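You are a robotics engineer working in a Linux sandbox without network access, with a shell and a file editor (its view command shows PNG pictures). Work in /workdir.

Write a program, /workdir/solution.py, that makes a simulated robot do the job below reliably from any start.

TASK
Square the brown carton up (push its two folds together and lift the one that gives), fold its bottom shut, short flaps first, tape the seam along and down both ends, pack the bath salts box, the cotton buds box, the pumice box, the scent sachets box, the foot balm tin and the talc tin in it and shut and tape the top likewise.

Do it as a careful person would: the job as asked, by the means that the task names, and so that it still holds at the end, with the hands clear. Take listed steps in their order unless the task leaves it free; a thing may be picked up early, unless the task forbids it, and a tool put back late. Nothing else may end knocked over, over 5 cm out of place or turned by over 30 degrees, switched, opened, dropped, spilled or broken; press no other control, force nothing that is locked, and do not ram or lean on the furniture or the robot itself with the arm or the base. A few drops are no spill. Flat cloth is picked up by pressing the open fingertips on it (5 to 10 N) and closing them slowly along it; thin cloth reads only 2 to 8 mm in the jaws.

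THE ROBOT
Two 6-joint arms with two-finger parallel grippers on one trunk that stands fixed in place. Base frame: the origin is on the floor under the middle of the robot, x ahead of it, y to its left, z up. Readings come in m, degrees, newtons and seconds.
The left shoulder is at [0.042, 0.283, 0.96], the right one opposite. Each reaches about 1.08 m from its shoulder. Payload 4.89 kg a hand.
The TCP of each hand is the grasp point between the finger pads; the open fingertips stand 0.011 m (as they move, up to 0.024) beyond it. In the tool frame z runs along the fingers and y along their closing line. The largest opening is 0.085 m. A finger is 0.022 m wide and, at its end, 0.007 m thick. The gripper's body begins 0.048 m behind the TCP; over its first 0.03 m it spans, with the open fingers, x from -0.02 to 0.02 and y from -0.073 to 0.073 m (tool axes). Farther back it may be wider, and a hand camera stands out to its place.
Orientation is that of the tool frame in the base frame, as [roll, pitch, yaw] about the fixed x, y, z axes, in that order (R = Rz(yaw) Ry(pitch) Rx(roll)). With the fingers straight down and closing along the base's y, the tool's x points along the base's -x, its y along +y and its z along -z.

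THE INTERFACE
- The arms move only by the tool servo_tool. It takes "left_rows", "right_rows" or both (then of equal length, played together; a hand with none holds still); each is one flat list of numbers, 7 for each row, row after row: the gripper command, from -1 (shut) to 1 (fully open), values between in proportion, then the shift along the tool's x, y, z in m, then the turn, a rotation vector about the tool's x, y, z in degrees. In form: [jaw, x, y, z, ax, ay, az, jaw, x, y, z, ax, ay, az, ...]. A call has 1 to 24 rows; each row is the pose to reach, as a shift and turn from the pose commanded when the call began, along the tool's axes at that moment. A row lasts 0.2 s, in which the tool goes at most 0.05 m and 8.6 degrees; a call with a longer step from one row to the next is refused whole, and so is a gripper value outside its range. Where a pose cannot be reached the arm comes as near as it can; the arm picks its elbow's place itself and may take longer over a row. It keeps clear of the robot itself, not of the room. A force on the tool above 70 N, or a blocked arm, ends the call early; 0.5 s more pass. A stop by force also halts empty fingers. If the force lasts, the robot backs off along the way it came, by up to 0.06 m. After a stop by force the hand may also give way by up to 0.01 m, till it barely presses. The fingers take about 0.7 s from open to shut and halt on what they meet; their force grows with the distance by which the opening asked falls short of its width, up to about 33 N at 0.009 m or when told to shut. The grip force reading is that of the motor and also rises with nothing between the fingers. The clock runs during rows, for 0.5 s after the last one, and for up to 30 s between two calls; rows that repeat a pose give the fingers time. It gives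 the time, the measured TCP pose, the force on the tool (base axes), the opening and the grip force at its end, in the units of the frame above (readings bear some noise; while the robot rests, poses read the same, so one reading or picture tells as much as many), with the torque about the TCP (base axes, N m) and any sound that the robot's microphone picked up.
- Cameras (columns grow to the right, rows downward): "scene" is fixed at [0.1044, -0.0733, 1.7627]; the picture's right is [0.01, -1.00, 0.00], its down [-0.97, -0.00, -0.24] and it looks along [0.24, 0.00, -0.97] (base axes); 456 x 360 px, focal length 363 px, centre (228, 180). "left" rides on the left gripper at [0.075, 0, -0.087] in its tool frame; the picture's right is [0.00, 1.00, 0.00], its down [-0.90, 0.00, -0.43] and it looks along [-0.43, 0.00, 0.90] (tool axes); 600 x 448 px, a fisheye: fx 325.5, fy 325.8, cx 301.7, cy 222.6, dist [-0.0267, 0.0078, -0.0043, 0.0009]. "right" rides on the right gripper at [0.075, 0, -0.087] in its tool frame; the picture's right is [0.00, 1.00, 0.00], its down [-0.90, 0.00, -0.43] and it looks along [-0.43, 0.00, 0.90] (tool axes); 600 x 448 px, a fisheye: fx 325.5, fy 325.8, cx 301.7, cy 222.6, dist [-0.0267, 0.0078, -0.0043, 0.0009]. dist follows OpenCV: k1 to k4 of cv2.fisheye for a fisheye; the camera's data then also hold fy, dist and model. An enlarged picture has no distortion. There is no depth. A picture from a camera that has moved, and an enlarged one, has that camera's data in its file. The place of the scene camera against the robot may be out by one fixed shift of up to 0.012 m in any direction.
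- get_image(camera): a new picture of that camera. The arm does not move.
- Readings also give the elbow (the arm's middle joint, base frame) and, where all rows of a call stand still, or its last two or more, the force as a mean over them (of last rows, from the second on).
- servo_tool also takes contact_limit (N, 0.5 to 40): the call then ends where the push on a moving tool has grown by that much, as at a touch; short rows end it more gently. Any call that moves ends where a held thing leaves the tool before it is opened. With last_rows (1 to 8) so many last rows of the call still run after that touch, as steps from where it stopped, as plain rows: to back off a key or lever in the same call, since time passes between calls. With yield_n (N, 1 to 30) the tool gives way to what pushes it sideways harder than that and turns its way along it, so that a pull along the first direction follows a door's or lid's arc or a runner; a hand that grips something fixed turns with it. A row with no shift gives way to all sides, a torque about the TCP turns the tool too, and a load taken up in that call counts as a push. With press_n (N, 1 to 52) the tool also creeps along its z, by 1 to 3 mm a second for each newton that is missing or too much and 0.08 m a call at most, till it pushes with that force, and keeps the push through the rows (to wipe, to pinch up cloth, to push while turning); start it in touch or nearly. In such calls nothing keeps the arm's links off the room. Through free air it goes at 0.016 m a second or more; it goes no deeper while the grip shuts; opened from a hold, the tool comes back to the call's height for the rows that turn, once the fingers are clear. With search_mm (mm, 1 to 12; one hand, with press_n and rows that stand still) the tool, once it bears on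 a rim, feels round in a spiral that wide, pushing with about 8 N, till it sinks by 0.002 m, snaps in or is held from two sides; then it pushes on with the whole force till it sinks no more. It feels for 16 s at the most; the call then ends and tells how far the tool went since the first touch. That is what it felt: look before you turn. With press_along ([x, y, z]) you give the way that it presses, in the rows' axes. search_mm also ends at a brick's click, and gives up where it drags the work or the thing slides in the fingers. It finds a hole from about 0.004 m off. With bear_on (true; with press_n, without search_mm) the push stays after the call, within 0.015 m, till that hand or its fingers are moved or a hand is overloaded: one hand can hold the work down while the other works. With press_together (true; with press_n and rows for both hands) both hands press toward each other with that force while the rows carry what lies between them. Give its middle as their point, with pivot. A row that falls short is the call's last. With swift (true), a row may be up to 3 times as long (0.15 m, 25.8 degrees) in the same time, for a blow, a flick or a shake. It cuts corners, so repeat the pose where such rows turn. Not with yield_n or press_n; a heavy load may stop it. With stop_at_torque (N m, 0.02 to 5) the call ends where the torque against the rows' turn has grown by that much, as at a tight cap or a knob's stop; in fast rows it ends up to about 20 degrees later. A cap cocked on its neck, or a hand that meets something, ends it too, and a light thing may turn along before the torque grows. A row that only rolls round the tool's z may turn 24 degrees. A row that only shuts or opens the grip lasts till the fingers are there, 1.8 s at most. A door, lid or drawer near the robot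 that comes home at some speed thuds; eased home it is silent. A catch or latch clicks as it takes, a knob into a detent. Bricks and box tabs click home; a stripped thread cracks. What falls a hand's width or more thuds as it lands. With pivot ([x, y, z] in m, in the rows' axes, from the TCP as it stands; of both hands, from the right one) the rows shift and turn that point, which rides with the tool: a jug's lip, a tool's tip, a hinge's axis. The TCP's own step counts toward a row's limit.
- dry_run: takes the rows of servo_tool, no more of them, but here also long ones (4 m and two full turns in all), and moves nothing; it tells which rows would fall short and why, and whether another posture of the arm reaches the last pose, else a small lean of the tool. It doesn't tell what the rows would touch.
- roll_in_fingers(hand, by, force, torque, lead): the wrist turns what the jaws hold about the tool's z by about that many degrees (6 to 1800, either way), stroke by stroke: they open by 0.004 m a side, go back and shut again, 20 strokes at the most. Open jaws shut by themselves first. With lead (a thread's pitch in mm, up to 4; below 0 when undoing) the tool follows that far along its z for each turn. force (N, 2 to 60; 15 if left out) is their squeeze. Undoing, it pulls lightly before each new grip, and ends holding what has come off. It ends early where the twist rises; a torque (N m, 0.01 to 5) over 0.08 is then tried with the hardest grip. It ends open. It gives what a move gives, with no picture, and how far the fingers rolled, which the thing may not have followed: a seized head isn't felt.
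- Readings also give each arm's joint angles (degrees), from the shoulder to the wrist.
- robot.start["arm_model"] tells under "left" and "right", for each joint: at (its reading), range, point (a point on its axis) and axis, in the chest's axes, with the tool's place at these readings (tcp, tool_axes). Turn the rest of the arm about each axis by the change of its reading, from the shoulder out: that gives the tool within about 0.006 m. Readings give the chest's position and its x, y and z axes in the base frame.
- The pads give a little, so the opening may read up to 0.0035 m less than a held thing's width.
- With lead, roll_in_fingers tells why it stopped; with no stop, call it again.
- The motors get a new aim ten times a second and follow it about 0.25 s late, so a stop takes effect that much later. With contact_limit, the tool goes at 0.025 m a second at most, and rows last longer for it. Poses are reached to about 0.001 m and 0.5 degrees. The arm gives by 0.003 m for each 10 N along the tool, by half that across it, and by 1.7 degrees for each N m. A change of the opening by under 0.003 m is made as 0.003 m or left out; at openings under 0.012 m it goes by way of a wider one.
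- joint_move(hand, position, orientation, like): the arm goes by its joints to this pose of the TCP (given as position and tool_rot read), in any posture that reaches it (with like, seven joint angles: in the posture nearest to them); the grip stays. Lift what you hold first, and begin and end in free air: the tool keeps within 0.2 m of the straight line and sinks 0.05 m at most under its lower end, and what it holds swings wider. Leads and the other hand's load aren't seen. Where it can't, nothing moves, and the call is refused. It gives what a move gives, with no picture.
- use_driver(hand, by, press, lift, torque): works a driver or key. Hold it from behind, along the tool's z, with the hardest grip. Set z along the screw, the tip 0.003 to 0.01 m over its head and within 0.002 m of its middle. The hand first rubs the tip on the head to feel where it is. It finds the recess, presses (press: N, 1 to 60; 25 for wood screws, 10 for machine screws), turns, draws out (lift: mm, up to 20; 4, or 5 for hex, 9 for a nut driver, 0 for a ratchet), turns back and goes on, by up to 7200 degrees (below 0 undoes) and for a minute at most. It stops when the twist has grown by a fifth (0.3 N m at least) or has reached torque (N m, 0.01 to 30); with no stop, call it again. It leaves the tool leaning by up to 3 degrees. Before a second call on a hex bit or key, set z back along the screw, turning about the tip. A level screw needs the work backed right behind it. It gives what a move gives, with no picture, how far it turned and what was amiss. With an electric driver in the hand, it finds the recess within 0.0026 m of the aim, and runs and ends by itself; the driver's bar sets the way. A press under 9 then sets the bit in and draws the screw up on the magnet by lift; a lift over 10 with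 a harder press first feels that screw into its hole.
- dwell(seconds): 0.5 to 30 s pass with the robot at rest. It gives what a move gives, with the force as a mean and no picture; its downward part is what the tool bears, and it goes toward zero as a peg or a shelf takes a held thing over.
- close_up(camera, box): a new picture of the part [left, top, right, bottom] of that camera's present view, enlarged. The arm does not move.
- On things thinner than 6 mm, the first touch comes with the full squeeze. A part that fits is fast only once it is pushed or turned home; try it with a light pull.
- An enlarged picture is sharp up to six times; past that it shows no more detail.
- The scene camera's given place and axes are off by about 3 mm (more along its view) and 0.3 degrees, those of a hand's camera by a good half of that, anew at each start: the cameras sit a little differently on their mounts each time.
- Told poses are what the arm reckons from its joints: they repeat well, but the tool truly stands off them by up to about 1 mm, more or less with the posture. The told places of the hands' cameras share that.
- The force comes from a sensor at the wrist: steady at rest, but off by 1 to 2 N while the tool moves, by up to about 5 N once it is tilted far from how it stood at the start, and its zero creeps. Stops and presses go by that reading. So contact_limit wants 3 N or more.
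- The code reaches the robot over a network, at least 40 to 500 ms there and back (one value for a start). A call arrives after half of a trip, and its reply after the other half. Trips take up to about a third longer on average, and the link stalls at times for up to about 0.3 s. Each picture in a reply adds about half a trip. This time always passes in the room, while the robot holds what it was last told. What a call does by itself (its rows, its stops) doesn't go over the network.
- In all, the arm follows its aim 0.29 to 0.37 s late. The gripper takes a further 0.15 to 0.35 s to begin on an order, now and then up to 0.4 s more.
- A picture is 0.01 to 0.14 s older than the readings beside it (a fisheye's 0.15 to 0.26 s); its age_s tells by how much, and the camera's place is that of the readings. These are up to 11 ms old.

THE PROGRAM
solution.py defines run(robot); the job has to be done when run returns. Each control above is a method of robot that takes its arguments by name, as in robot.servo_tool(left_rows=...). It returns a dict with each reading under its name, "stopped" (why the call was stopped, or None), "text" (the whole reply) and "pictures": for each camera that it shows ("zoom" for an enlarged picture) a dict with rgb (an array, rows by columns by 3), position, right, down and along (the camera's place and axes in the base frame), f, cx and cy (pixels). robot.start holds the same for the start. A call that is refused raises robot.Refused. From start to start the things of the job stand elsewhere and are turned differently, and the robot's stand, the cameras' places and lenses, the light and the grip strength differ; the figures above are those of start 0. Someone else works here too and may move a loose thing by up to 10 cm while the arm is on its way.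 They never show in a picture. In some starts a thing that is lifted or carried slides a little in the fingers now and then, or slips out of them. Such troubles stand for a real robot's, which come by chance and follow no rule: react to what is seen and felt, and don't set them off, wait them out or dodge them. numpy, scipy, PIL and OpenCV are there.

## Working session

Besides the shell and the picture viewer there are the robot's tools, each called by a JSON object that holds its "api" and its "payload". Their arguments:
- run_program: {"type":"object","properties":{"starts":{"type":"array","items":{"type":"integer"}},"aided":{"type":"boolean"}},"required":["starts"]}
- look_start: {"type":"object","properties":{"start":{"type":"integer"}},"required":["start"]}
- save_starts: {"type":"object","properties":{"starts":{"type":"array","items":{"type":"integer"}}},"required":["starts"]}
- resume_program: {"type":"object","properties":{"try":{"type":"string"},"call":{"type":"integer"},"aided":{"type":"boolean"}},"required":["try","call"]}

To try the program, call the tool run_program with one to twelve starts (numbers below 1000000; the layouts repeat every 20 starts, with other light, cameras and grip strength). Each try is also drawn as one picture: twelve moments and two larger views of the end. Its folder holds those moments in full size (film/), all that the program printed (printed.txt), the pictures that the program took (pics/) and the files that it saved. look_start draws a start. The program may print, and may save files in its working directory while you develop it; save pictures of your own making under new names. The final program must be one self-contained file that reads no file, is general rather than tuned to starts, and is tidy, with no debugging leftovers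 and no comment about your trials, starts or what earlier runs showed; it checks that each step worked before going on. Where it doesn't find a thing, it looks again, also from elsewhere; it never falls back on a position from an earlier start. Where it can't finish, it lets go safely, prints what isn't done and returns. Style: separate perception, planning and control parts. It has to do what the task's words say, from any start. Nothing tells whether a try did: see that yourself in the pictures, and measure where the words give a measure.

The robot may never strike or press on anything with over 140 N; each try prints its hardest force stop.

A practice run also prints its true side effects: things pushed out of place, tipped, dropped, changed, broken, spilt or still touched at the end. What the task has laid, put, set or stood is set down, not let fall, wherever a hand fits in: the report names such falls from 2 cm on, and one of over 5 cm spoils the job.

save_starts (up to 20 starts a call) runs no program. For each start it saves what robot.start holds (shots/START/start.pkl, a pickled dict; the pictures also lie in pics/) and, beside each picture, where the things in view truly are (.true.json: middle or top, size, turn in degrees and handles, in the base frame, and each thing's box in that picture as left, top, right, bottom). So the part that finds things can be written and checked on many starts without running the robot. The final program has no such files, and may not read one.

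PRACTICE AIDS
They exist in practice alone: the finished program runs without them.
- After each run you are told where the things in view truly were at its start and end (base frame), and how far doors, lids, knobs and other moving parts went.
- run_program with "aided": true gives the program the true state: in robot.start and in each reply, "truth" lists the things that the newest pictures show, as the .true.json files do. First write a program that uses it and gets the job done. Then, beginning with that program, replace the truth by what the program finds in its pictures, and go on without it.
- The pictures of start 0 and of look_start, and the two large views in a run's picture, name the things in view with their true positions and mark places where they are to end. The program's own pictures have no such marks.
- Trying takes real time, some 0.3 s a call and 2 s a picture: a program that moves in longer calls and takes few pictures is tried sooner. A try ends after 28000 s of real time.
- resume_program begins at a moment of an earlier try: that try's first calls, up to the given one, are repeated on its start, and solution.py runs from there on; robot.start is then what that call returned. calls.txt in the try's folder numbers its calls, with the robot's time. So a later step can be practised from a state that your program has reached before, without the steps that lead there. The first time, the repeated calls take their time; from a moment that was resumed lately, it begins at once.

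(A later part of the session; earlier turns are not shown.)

{"api": "run_program", "payload": {"starts": [1,4,6,8], "aided": true}}

```text
start 1: the program ran to its end; ended at 256 s after 102 calls; force stops 0; side effects: none; picture: runs/047_start1/film.png
truly, at the start (base frame, m): brown carton middle [0.446, 0.26, 0.75], turned -102.0 degrees; bath salts box middle [0.575, -0.178, 0.766], turned 7.0 degrees; brown carton inside top [0.402, 0.269, 0.826], turned -102.0 degrees; cotton buds box middle [0.588, -0.09, 0.764], turned -13.0 degrees; pumice box middle [0.469, -0.166, 0.762], turned -143.0 degrees; scent sachets box middle [0.416, -0.062, 0.763], turned -156.0 degrees; foot balm tin middle [0.3, -0.179, 0.763], turned -42.0 degrees; talc tin middle [0.314, -0.077, 0.767], turned -19.0 degrees; brown carton left top flap middle [0.536, 0.278, 0.756], turned to 0.0 degrees (shut 90.0, open 0.0); red tape gun middle [0.457, 0.522, 0.777], turned -2.0 degrees; brown carton front top flap middle [0.533, 0.242, 0.75], turned to 0.0 degrees (shut 90.0, open 0.0); brown carton left wall middle [0.453, 0.295, 0.756], turned to 2.0 degrees (shut 90.0, open 0.0); carton leaflet middle [0.768, 0.107, 0.873], turned -87.0 degrees; brown carton left bottom flap middle [0.37, 0.312, 0.756], turned to 0.0 degrees (shut 90.0, open 0.0); packing board middle [0.455, 0.195, 0.744], turned -90.0 degrees; brown carton right top flap middle [0.492, 0.062, 0.752], turned to -0.0 degrees (shut 90.0, open 0.0)
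truly, at the end (base frame, m): bath salts box middle [0.575, -0.178, 0.766], turned 7.0 degrees; brown carton inside top [0.414, 0.291, 0.826], turned -103.0 degrees; cotton buds box middle [0.588, -0.09, 0.764], turned -13.0 degrees; pumice box middle [0.469, -0.166, 0.762], turned -143.0 degrees; scent sachets box middle [0.416, -0.062, 0.763], turned -156.0 degrees; foot balm tin middle [0.3, -0.179, 0.763], turned -42.0 degrees; talc tin middle [0.314, -0.077, 0.767], turned -19.0 degrees; red tape gun middle [0.57, 0.336, 0.792], turned 28.0 degrees; brown carton left top flap middle [0.549, 0.297, 0.771], turned to 0.9 degrees (shut 90.0, open 0.0); brown carton left wall middle [0.466, 0.317, 0.772], turned to 14.1 degrees (shut 90.0, open 0.0); brown carton front top flap middle [0.544, 0.26, 0.75], turned to -0.0 degrees (shut 90.0, open 0.0); brown carton left bottom flap middle [0.383, 0.337, 0.772], turned to 0.0 degrees (shut 90.0, open 0.0); brown carton front bottom flap middle [0.371, 0.301, 0.75], turned to 0.0 degrees (shut 90.0, open 0.0); packing board middle [0.455, 0.195, 0.744], turned -90.0 degrees; brown carton back top flap middle [0.51, 0.119, 0.79], turned to 0.0 degrees (shut 90.0, open 0.0); brown carton back wall middle [0.423, 0.139, 0.79], turned to 165.9 degrees (shut 90.0, open 0.0)
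truly, parts that move: brown carton left top flap turns from 90 (shut) to 0 (open) degrees: 0 at the start, 0 to 2.1 on the way, 0.9 at the end; brown carton front top flap turns from 90 (shut) to 0 (open) degrees: 0 at the start, 0 to 0 on the way, -0 at the end; brown carton left wall turns from 90 (shut) to 0 (open) degrees: 2 at the start, 2 to 127.6 on the way, 14.1 at the end; brown carton left bottom flap turns from 90 (shut) to 0 (open) degrees: 0 at the start, 0 to 0 on the way, 0 at the end; brown carton right top flap turns from 90 (shut) to 0 (open) degrees: -0 at the start, -0 to -0 on the way, -0 at the end; brown carton front bottom flap turns from 90 (shut) to 0 (open) degrees: 0 at the start, 0 to 0 on the way, 0 at the end; brown carton right wall turns from 90 (shut) to 0 (open) degrees: 2 at the start, 2 to 127.6 on the way, 14.1 at the end; brown carton right bottom flap turns from 90 (shut) to 0 (open) degrees: -0 at the start, -0 to -0 on the way, -0 at the end

start 4: the program ran to its end; ended at 529 s after 234 calls; force stops 0; side effects: none; picture: runs/047_start4/film.png
truly, at the start (base frame, m): brown carton middle [0.545, 0.26, 0.75], turned -90.0 degrees; bath salts box middle [0.421, -0.182, 0.766], turned -122.0 degrees; brown carton inside top [0.5, 0.26, 0.826], turned -90.0 degrees; cotton buds box middle [0.66, -0.063, 0.764], turned -90.0 degrees; pumice box middle [0.752, -0.21, 0.759], turned 4.0 degrees; scent sachets box middle [0.575, -0.073, 0.763], turned -54.0 degrees; foot balm tin middle [0.536, -0.159, 0.763], turned 0.0 degrees; talc tin middle [0.421, -0.085, 0.767], turned -34.0 degrees; red tape gun middle [0.557, 0.522, 0.777], turned -2.0 degrees; brown carton left top flap middle [0.63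, 0.295, 0.756], turned to 0.0 degrees (shut 90.0, open 0.0); brown carton left wall middle [0.545, 0.295, 0.756], turned to 2.0 degrees (shut 90.0, open 0.0); brown carton front top flap middle [0.634, 0.26, 0.75], turned to 0.0 degrees (shut 90.0, open 0.0); brown carton left bottom flap middle [0.46, 0.295, 0.756], turned to 0.0 degrees (shut 90.0, open 0.0); brown carton right wall middle [0.545, 0.075, 0.752], turned to 2.0 degrees (shut 90.0, open 0.0); brown carton right top flap middle [0.63, 0.075, 0.752], turned to -0.0 degrees (shut 90.0, open 0.0); brown carton right bottom flap middle [0.46, 0.075, 0.752], turned to -0.0 degrees (shut 90.0, open 0.0)
truly, at the end (base frame, m): brown carton middle [0.546, 0.277, 0.75], turned -91.0 degrees; bath salts box middle [0.421, -0.182, 0.766], turned -122.0 degrees; brown carton inside top [0.502, 0.277, 0.826], turned -91.0 degrees; cotton buds box middle [0.66, -0.063, 0.764], turned -90.0 degrees; pumice box middle [0.752, -0.21, 0.759], turned 4.0 degrees; scent sachets box middle [0.575, -0.073, 0.763], turned -54.0 degrees; foot balm tin middle [0.536, -0.159, 0.763], turned 0.0 degrees; talc tin middle [0.421, -0.085, 0.767], turned -34.0 degrees; brown carton left wall middle [0.547, 0.361, 0.822], turned to 68.4 degrees (shut 90.0, open 0.0); brown carton left top flap middle [0.632, 0.36, 0.822], turned to 0.0 degrees (shut 90.0, open 0.0); brown carton left bottom flap middle [0.463, 0.362, 0.822], turned to 0.0 degrees (shut 90.0, open 0.0); red tape gun middle [0.483, 0.574, 0.794], turned -20.0 degrees; brown carton back wall middle [0.545, 0.222, 0.893], turned to 111.6 degrees (shut 90.0, open 0.0); brown carton back top flap middle [0.634, 0.22, 0.893], turned to 0.0 degrees (shut 90.0, open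 0.0); brown carton back bottom flap middle [0.457, 0.223, 0.893], turned to 0.0 degrees (shut 90.0, open 0.0); brown carton front bottom flap middle [0.457, 0.278, 0.75], turned to 0.0 degrees (shut 90.0, open 0.0)
truly, parts that move: brown carton left top flap turns from 90 (shut) to 0 (open) degrees: 0 at the start, 0 to 0 on the way, 0 at the end; brown carton left wall turns from 90 (shut) to 0 (open) degrees: 2 at the start, 2 to 126.8 on the way, 68.4 at the end; brown carton front top flap turns from 90 (shut) to 0 (open) degrees: 0 at the start, 0 to 0 on the way, -0 at the end; brown carton left bottom flap turns from 90 (shut) to 0 (open) degrees: 0 at the start, 0 to 0 on the way, 0 at the end; brown carton right wall turns from 90 (shut) to 0 (open) degrees: 2 at the start, 2 to 126.8 on the way, 68.4 at the end; brown carton right top flap turns from 90 (shut) to 0 (open) degrees: -0 at the start, -0 to -0 on the way, 0 at the end; brown carton right bottom flap turns from 90 (shut) to 0 (open) degrees: -0 at the start, -0 to -0 on the way, -0 at the end; brown carton front bottom flap turns from 90 (shut) to 0 (open) degrees: 0 at the start, 0 to 0 on the way, 0 at the end

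start 6: the program ran to its end; ended at 371 s after 169 calls; force stops 0; side effects: tape gun is still touched; picture: runs/047_start6/film.png
truly, at the start (base frame, m): bath salts box middle [0.469, -0.231, 0.766], turned -136.0 degrees; brown carton inside top [0.672, 0.185, 0.826], turned -136.0 degrees; cotton buds box middle [0.528, -0.156, 0.764], turned 157.0 degrees; pumice box middle [0.409, -0.111, 0.762], turned 133.0 degrees; scent sachets box middle [0.477, -0.084, 0.763], turned -136.0 degrees; foot balm tin middle [0.301, -0.061, 0.763], turned -108.0 degrees; talc tin middle [0.43, 0.003, 0.767], turned 89.0 degrees; brown carton left bottom flap middle [0.669, 0.239, 0.756], turned to 0.0 degrees (shut 90.0, open 0.0); carton leaflet middle [0.776, -0.24, 0.873], turned -136.0 degrees; brown carton front bottom flap middle [0.641, 0.217, 0.75], turned to 0.0 degrees (shut 90.0, open 0.0); brown carton left wall middle [0.728, 0.178, 0.756], turned to 2.0 degrees (shut 90.0, open 0.0); brown carton back bottom flap middle [0.533, 0.113, 0.759], turned to 0.0 degrees (shut 90.0, open 0.0); packing board middle [0.663, 0.101, 0.744], turned -136.0 degrees; brown carton back top flap middle [0.656, -0.015, 0.759], turned to 0.0 degrees (shut 90.0, open 0.0); brown carton left top flap middle [0.787, 0.116, 0.756], turned to 0.0 degrees (shut 90.0, open 0.0); brown carton right bottom flap middle [0.51, 0.086, 0.752], turned to -0.0 degrees (shut 90.0, open 0.0)
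truly, at the end (base frame, m): brown carton middle [0.712, 0.151, 0.75], turned -136.0 degrees; bath salts box middle [0.469, -0.231, 0.766], turned -136.0 degrees; cotton buds box middle [0.528, -0.156, 0.764], turned 157.0 degrees; pumice box middle [0.409, -0.111, 0.762], turned 133.0 degrees; scent sachets box middle [0.477, -0.084, 0.763], turned -136.0 degrees; foot balm tin middle [0.301, -0.061, 0.763], turned -108.0 degrees; talc tin middle [0.43, 0.003, 0.767], turned 89.0 degrees; red tape gun middle [0.895, 0.347, 0.862], turned -19.0 degrees; brown carton left bottom flap middle [0.711, 0.269, 0.821], turned to 0.0 degrees (shut 90.0, open 0.0); brown carton left wall middle [0.771, 0.209, 0.821], turned to 66.6 degrees (shut 90.0, open 0.0); brown carton left top flap middle [0.83, 0.148, 0.821], turned to 0.0 degrees (shut 90.0, open 0.0); brown carton front bottom flap middle [0.65, 0.215, 0.75], turned to 0.0 degrees (shut 90.0, open 0.0); brown carton back bottom flap middle [0.607, 0.174, 0.891], turned to 0.0 degrees (shut 90.0, open 0.0); brown carton back wall middle [0.669, 0.11, 0.891], turned to 113.4 degrees (shut 90.0, open 0.0); brown carton front top flap middle [0.774, 0.088, 0.75], turned to -0.0 degrees (shut 90.0, open 0.0); brown carton back top flap middle [0.731, 0.046, 0.891], turned to 0.0 degrees (shut 90.0, open 0.0)
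truly, parts that move: brown carton left bottom flap turns from 90 (shut) to 0 (open) degrees: 0 at the start, 0 to 0 on the way, 0 at the end; brown carton front bottom flap turns from 90 (shut) to 0 (open) degrees: 0 at the start, 0 to 0 on the way, 0 at the end; brown carton left wall turns from 90 (shut) to 0 (open) degrees: 2 at the start, 2 to 127.6 on the way, 66.6 at the end; brown carton back bottom flap turns from 90 (shut) to 0 (open) degrees: 0 at the start, 0 to 0 on the way, 0 at the end; brown carton back top flap turns from 90 (shut) to 0 (open) degrees: 0 at the start, 0 to 0 on the way, 0 at the end; brown carton left top flap turns from 90 (shut) to 0 (open) degrees: 0 at the start, 0 to 0 on the way, 0 at the end; brown carton right bottom flap turns from 90 (shut) to 0 (open) degrees: -0 at the start, -0 to -0 on the way, -0 at the end; brown carton right wall turns from 90 (shut) to 0 (open) degrees: 2 at the start, 2 to 66.6 on the way, 66.6 at the end

start 8: the program ran to its end; ended at 494 s after 220 calls; force stops 0; side effects: tape gun on the floor; picture: runs/047_start8/film.png
truly, at the start (base frame, m): bath salts box middle [0.56, -0.175, 0.766], turned -90.0 degrees; brown carton inside top [0.4, 0.26, 0.826], turned -90.0 degrees; cotton buds box middle [0.586, -0.091, 0.764], turned -16.0 degrees; pumice box middle [0.441, -0.165, 0.762], turned -19.0 degrees; scent sachets box middle [0.443, -0.041, 0.763], turned 87.0 degrees; foot balm tin middle [0.336, -0.14, 0.763], turned -166.0 degrees; talc tin middle [0.319, -0.063, 0.767], turned 115.0 degrees; brown carton left top flap middle [0.53, 0.295, 0.756], turned to 0.0 degrees (shut 90.0, open 0.0); red tape gun middle [0.457, 0.522, 0.777], turned -2.0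 degrees; brown carton front top flap middle [0.534, 0.26, 0.75], turned to 0.0 degrees (shut 90.0, open 0.0); brown carton left wall middle [0.445, 0.295, 0.756], turned to 2.0 degrees (shut 90.0, open 0.0); carton leaflet middle [0.745, 0.04, 0.873], turned -92.0 degrees; brown carton right top flap middle [0.53, 0.075, 0.752], turned to -0.0 degrees (shut 90.0, open 0.0); brown carton left bottom flap middle [0.36, 0.295, 0.756], turned to 0.0 degrees (shut 90.0, open 0.0); packing board middle [0.455, 0.195, 0.744], turned -90.0 degrees; brown carton right wall middle [0.445, 0.075, 0.752], turned to 2.0 degrees (shut 90.0, open 0.0)
truly, at the end (base frame, m): brown carton middle [0.442, 0.283, 0.75], turned -84.0 degrees; bath salts box middle [0.56, -0.175, 0.766], turned -90.0 degrees; brown carton inside top [0.397, 0.279, 0.826], turned -84.0 degrees; cotton buds box middle [0.586, -0.091, 0.764], turned -16.0 degrees; pumice box middle [0.441, -0.165, 0.762], turned -18.0 degrees; scent sachets box middle [0.443, -0.041, 0.763], turned 87.0 degrees; foot balm tin middle [0.336, -0.14, 0.763], turned -166.0 degrees; talc tin middle [0.319, -0.063, 0.767], turned 116.0 degrees; carton leaflet middle [0.745, 0.04, 0.873], turned -92.0 degrees; brown carton right top flap middle [0.541, 0.149, 0.819], turned to -0.0 degrees (shut 90.0, open 0.0); brown carton back top flap middle [0.537, 0.23, 0.89], turned to 0.0 degrees (shut 90.0, open 0.0); brown carton right wall middle [0.456, 0.141, 0.819], turned to 65.2 degrees (shut 90.0, open 0.0); brown carton back wall middle [0.448, 0.221, 0.89], turned to 114.8 degrees (shut 90.0, open 0.0); brown carton right bottom flap middle [0.372, 0.132, 0.819], turned to -0.0 degrees (shut 90.0, open 0.0)
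truly, parts that move: brown carton left top flap turns from 90 (shut) to 0 (open) degrees: 0 at the start, 0 to 0 on the way, 0 at the end; brown carton front top flap turns from 90 (shut) to 0 (open) degrees: 0 at the start, 0 to 0 on the way, -0 at the end; brown carton left wall turns from 90 (shut) to 0 (open) degrees: 2 at the start, 2 to 126.8 on the way, 65.2 at the end; brown carton right top flap turns from 90 (shut) to 0 (open) degrees: -0 at the start, -0 to -0 on the way, -0 at the end; brown carton left bottom flap turns from 90 (shut) to 0 (open) degrees: 0 at the start, 0 to 0.4 on the way, 0.4 at the end; brown carton right wall turns from 90 (shut) to 0 (open) degrees: 2 at the start, 2 to 126.8 on the way, 65.2 at the end; brown carton right bottom flap turns from 90 (shut) to 0 (open) degrees: -0 at the start, -0 to -0 on the way, -0 at the end; brown carton back bottom flap turns from 90 (shut) to 0 (open) degrees: 0 at the start, 0 to 0 on the way, 0 at the end
```

```bash
cd /workdir; for s in 1 4 6 8; do echo "== $s"; awk '/STEP 2/{f=1} f' runs/047_start$s/log.txt | grep "STEP\|SETBACK\|DROPPED\|RESTORED\|search.*tape gun\|Trace\|Error\|MSG.*lean\|gauge\|topple " | sed 's/<run_path>.Setback: //; s/the commanded pose.*one//; s/tape gun//; s/([0-9.]*s)//' | cut -c1-150 | head -30; done
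```

```text
== 1
35 94 === STEP 2
40 106 search sup 0.94 merit 2.70 up 1.00  [459.2 520.8] -2.2 err [ 2.2 -1.2] -0.2 
47 122 gauge du 0.0 dw 0.0 true du 2.4 dw -0.1
52 135 DROPPED gun
52 135 === STEP 3
57 144 search sup 0.77 merit 0.71 up 0.00  [621.5 449. ] -13.7 err [5.5 2. ] 2.3 
59 153 _run/set_right/topple l z858 e0.7 F[0.  0.  0.5] T[0.1 0.  0.2] o0.0 g21
60 157 _run/set_right/topple l z858 e0.7 F[ 0.5  0.8 -0.3] T[-0.9  0.7  0. ] o0.0 g20
61 158 _run/set_right/topple l z918 e0.3 F[ 0.3  0.4 -0.4] T[-0.6  0.4  0.1] o0.0 g21
66 171 search sup 0.97 merit 0.84 up 1.00  [562.8 353.9] -0.4 err [-7.2 17.9] -28.4 
71 183 search sup 0.75 merit 0.57 up 1.00  [562.5 356.4] -1.1 err [-7.5 20.4] -29.1 
71 183 SETBACK the arms have no room ['restore_gun', 'take_gun', 'pick_option']
86 217 search sup 0.73 merit 0.64 up 1.00  [579.1 331.4] 43.0 err [ 9.1 -4.6] 15.0 
86 217 SETBACK the arms have no room ['restore_gun', 'take_gun', 'pick_option']
93 235 search sup 0.63 merit 0.58 up 1.00  [567.5 342.3] 18.3 err [-2.5  6.3] -9.7 
93 235 SETBACK the arms have no room ['restore_gun', 'take_gun', 'pick_option']
102 256 search sup 0.66 merit 0.63 up 1.00  [589.4 327. ] 59.4 err [19.4 -9. ] 31.4 
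102 256 SETBACK the arms have no room ['restore_gun', 'take_gun', 'pick_option']
== 4
34 85 === STEP 2
39 96 search sup 0.87 merit 2.41 up 1.00  [557.9 520.4] -2.4 err [ 0.9 -1.6] -0.4 
46 111 gauge du -0.0 dw -0.0 true du 4.7 dw 0.2
51 122 DROPPED gun
51 122 === STEP 3
56 130 search sup 0.79 merit 0.57 up 0.00  [563.4 471.5] 11.6 err [0.4 2.5] 0.6 
62 142 gauge du -0.0 dw -0.0 true du 0.9 dw -0.5
65 145 gauge du -0.6 dw -1.5 true du 0.2 dw 0.1
76 170 search sup 0.83 merit 2.39 up 1.00  [553.4 520.5] -2.9 err [-0.6 -1.5] -0.9 
81 181 search sup 0.91 merit 2.51 up 1.00  [553.9 521.1] -2.8 err [-0.1 -0.9] -0.8 
81 181 RESTORED
81 181 === STEP 4
85 188 search sup 0.93 merit 2.62 up 1.00  [552.3 521.5] -2.7 err [-1.7 -0.5] -0.7 
91 199 gauge du 0.0 dw 0.0 true du 5.2 dw -1.0
96 212 DROPPED gun
96 212 === STEP 5
101 220 search sup 0.53 merit 0.49 up 0.00  [493.5 534.2] -11.4 err [14.5 -1.8] -2.4 
107 230 search sup 0.54 merit 1.00 up 0.00  [511.1 534.3] -9.3 err [32.1 -1.7] -0.3 
111 240 search sup 0.43 merit 0.30 up 0.00  [526.3 540.1] -4.8 err [47.3  4.1] 4.2 
118 254 search sup 0.42 merit 0.24 up 0.00  [594.1 445.9] -37.0 err [115.1 -90.1] -28.0 
123 267 search sup 0.63 merit 0.91 up 0.00  [575.2 534.9] 32.8 err [96.2 -1.1] 41.8 
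126 278 SETBACK the gun has moved ['set_right', 'take_gun']
136 305 search sup 0.46 merit 0.14 up 1.00  [399.8 406.9] -103.5 err [ -75.2 -127.1] 85.5 
142 322 search sup 0.43 merit 0.25 up 0.00  [453.9 529.3] -42.9 err [-21.1  -4.7] -33.9 
148 332 search sup 0.37 merit 0.12 up 0.00  [526.  549.6] 1.7 err [51.  15.6] 10.7 
153 347 search sup 0.34 merit 0.03 up 0.00  [474.9 538.7] -10.9 err [-0.1  4.7] -1.9 
159 357 search sup 0.73 merit 1.15 up 0.00  [489.9 533.6] -9.4 err [14.9 -0.4] -0.4 
163 367 search sup 0.41 merit 0.18 up 0.00  [473.7 525.4] -1.5 err [-1.3 -8.6] 7.5 
163 367 SETBACK the  is not to be seen ['set_right', 'locate']
167 375 search sup 0.26 merit -0.34 up 1.00  [311.8 483.6] -151.7 err [-163.2  -50.4] 37.3 
== 6
33 81 === STEP 2
37 91 search sup 0.91 merit 2.50 up 1.00  [900.6 325.5] -48.5 err [ 1.6 -0.5] -0.5 
43 102 gauge du -0.0 dw -0.0 true du 1.1 dw -1.4
48 113 DROPPED gun
48 113 === STEP 3
53 122 search sup 0.89 merit 0.87 up 0.00  [918.1 307.5] -10.6 err [1.1 3.5] 3.4 
60 139 gauge du -0.1 dw -0.4 true du 1.1 dw -12.6
63 142 gauge du -0.1 dw -0.5 true du 0.8 dw -10.1
73 163 search sup 0.92 merit 2.59 up 1.00  [900.4 327.4] -48.2 err [0.4 0.4] -0.2 
77 170 search sup 0.97 merit 2.84 up 1.00  [899.7 326.2] -48.0 err [-0.3 -0.8] 0.0 
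77 170 RESTORED
77 170 === STEP 4
81 178 search sup 0.94 merit 2.78 up 1.00  [899.9 326.5] -48.0 err [-0.1 -0.5] -0.0 
88 193 gauge du -0.0 dw -0.0 true du 0.8 dw -0.7
91 201 SETBACK <run_path>.OutOfReach: out of reach ['<lambda>', 'drop_gun', 'play', 'play']
92 201 gauge du -0.1 dw 4.7 true du 1.2 dw -4.0
105 229 search sup 0.93 merit 2.62 up 1.00  [901.1 329. ] -48.4 err [ 0.1 -0. ] -0.4 
112 243 gauge du -0.0 dw -0.0 true du 1.0 dw -0.7
115 252 SETBACK <run_path>.OutOfReach: out of reach ['<lambda>', 'drop_gun', 'play', 'play']
116 252 gauge du -0.1 dw 4.4 true du 1.1 dw -4.9
129 280 search sup 0.93 merit 2.96 up 1.00  [900.8 328.5] -48.0 err [-0.2 -0.5] -0.0 
136 295 gauge du -0.0 dw -0.0 true du 0.2 dw -0.1
139 303 SETBACK <run_path>.OutOfReach: out of reach ['<lambda>', 'drop_gun', 'play', 'play']
140 303 gauge du -0.2 dw 4.6 true du 0.5 dw -4.8
159 346 search sup 0.89 merit 2.50 up 1.00  [901.2 329.4] -47.8 err [0.2 0.4] 0.2 
166 363 gauge du -0.0 dw -0.0 true du 0.8 dw -0.2
169 371 SETBACK <run_path>.OutOfReach: out of reach ['<lambda>', 'drop_gun', 'play', 'play']
== 8
34 83 === STEP 2
39 94 search sup 0.95 merit 2.69 up 1.00  [456.8 519.5] -2.7 err [-0.2 -2.5] -0.7 
46 109 gauge du -0.0 dw -0.0 true du 1.8 dw 0.4
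51 120 DROPPED gun
51 120 === STEP 3
56 128 search sup 0.67 merit 0.44 up 0.00  [455.2 496.5] -1.7 err [5.2 5.5] 0.3 
62 141 gauge du -0.0 dw -0.1 true du -0.1 dw -5.0
65 143 gauge du -0.1 dw 0.1 true du -0.4 dw -5.2
75 166 search sup 0.89 merit 2.69 up 1.00  [456.  520.3] -2.9 err [-0.  -0.7] -0.9 
79 172 search sup 0.94 merit 2.62 up 1.00  [456.1 521. ] -2.6 err [ 0.1 -0. ] -0.6 
79 172 RESTORED
79 172 === STEP 4
83 180 search sup 0.93 merit 2.57 up 1.00  [456.8 520.7] -2.6 err [ 0.8 -0.3] -0.6 
90 195 gauge du -0.0 dw -0.0 true du 2.4 dw 0.3
95 208 DROPPED gun
95 208 === STEP 5
101 220 search sup 0.70 merit 0.67 up 0.00  [382.8 548.1] -14.5 err [3.8 8.1] -4.5 
103 229 _run/set_right/topple l z856 e0.4 F[-0.2  1.1  1.4] T[-1.5 -0.3 -0.2] o0.0 g34
104 232 _run/set_right/topple l z856 e0.4 F[0.2 1.  1.2] T[-0.2 -0.7 -0.3] o0.0 g35
105 234 _run/set_right/topple l z916 e0.7 F[-0.8  0.9  0.2] T[-1.3 -1.  -0.2] o0.0 g34
109 239 search sup 0.67 merit 0.92 up 0.00  [377.7 503.1] -33.2 err [14.7 -2.9] -0.2 
111 248 _run/set_right/topple l z856 e0.4 F[-0.3  0.4  1.1] T[-0.6 -0.4 -0.2] o0.0 g35
112 251 _run/set_right/topple l z856 e0.8 F[1.9 0.8 1.8] T[ 0.   1.3 -0.1] o0.0 g35
113 252 _run/set_right/topple l z915 e1.4 F[-0.1  0.3 -0.2] T[-0.5  0.  -0.2] o0.0 g34
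117 258 search sup 0.63 merit 0.75 up 0.00  [354.2 471.6] -49.3 err [14.2 -8.4] -1.3 
119 267 _run/set_right/topple l z856 e0.6 F[-0.5  0.2  0.6] T[-0.5 -0.8  0. ] o0.0 g34
120 270 _run/set_right/topple l z856 e1.2 F[0.5 1.2 1.2] T[-0.6 -0.7 -0.2] o0.0 g34
121 272 _run/set_right/topple l z916 e0.8 F[-0.5  0.5  0.1] T[-1.  -0.6 -0.1] o0.0 g35
125 277 search sup 0.66 merit 0.86 up 0.00  [313.  461.3] -67.1 err [ 6.  -0.7] -2.1 
127 286 _run/set_right/topple l z857 e0.7 F[-0.2  0.3  0.6] T[-0.7 -0.1  0. ] o0.0 g31
```

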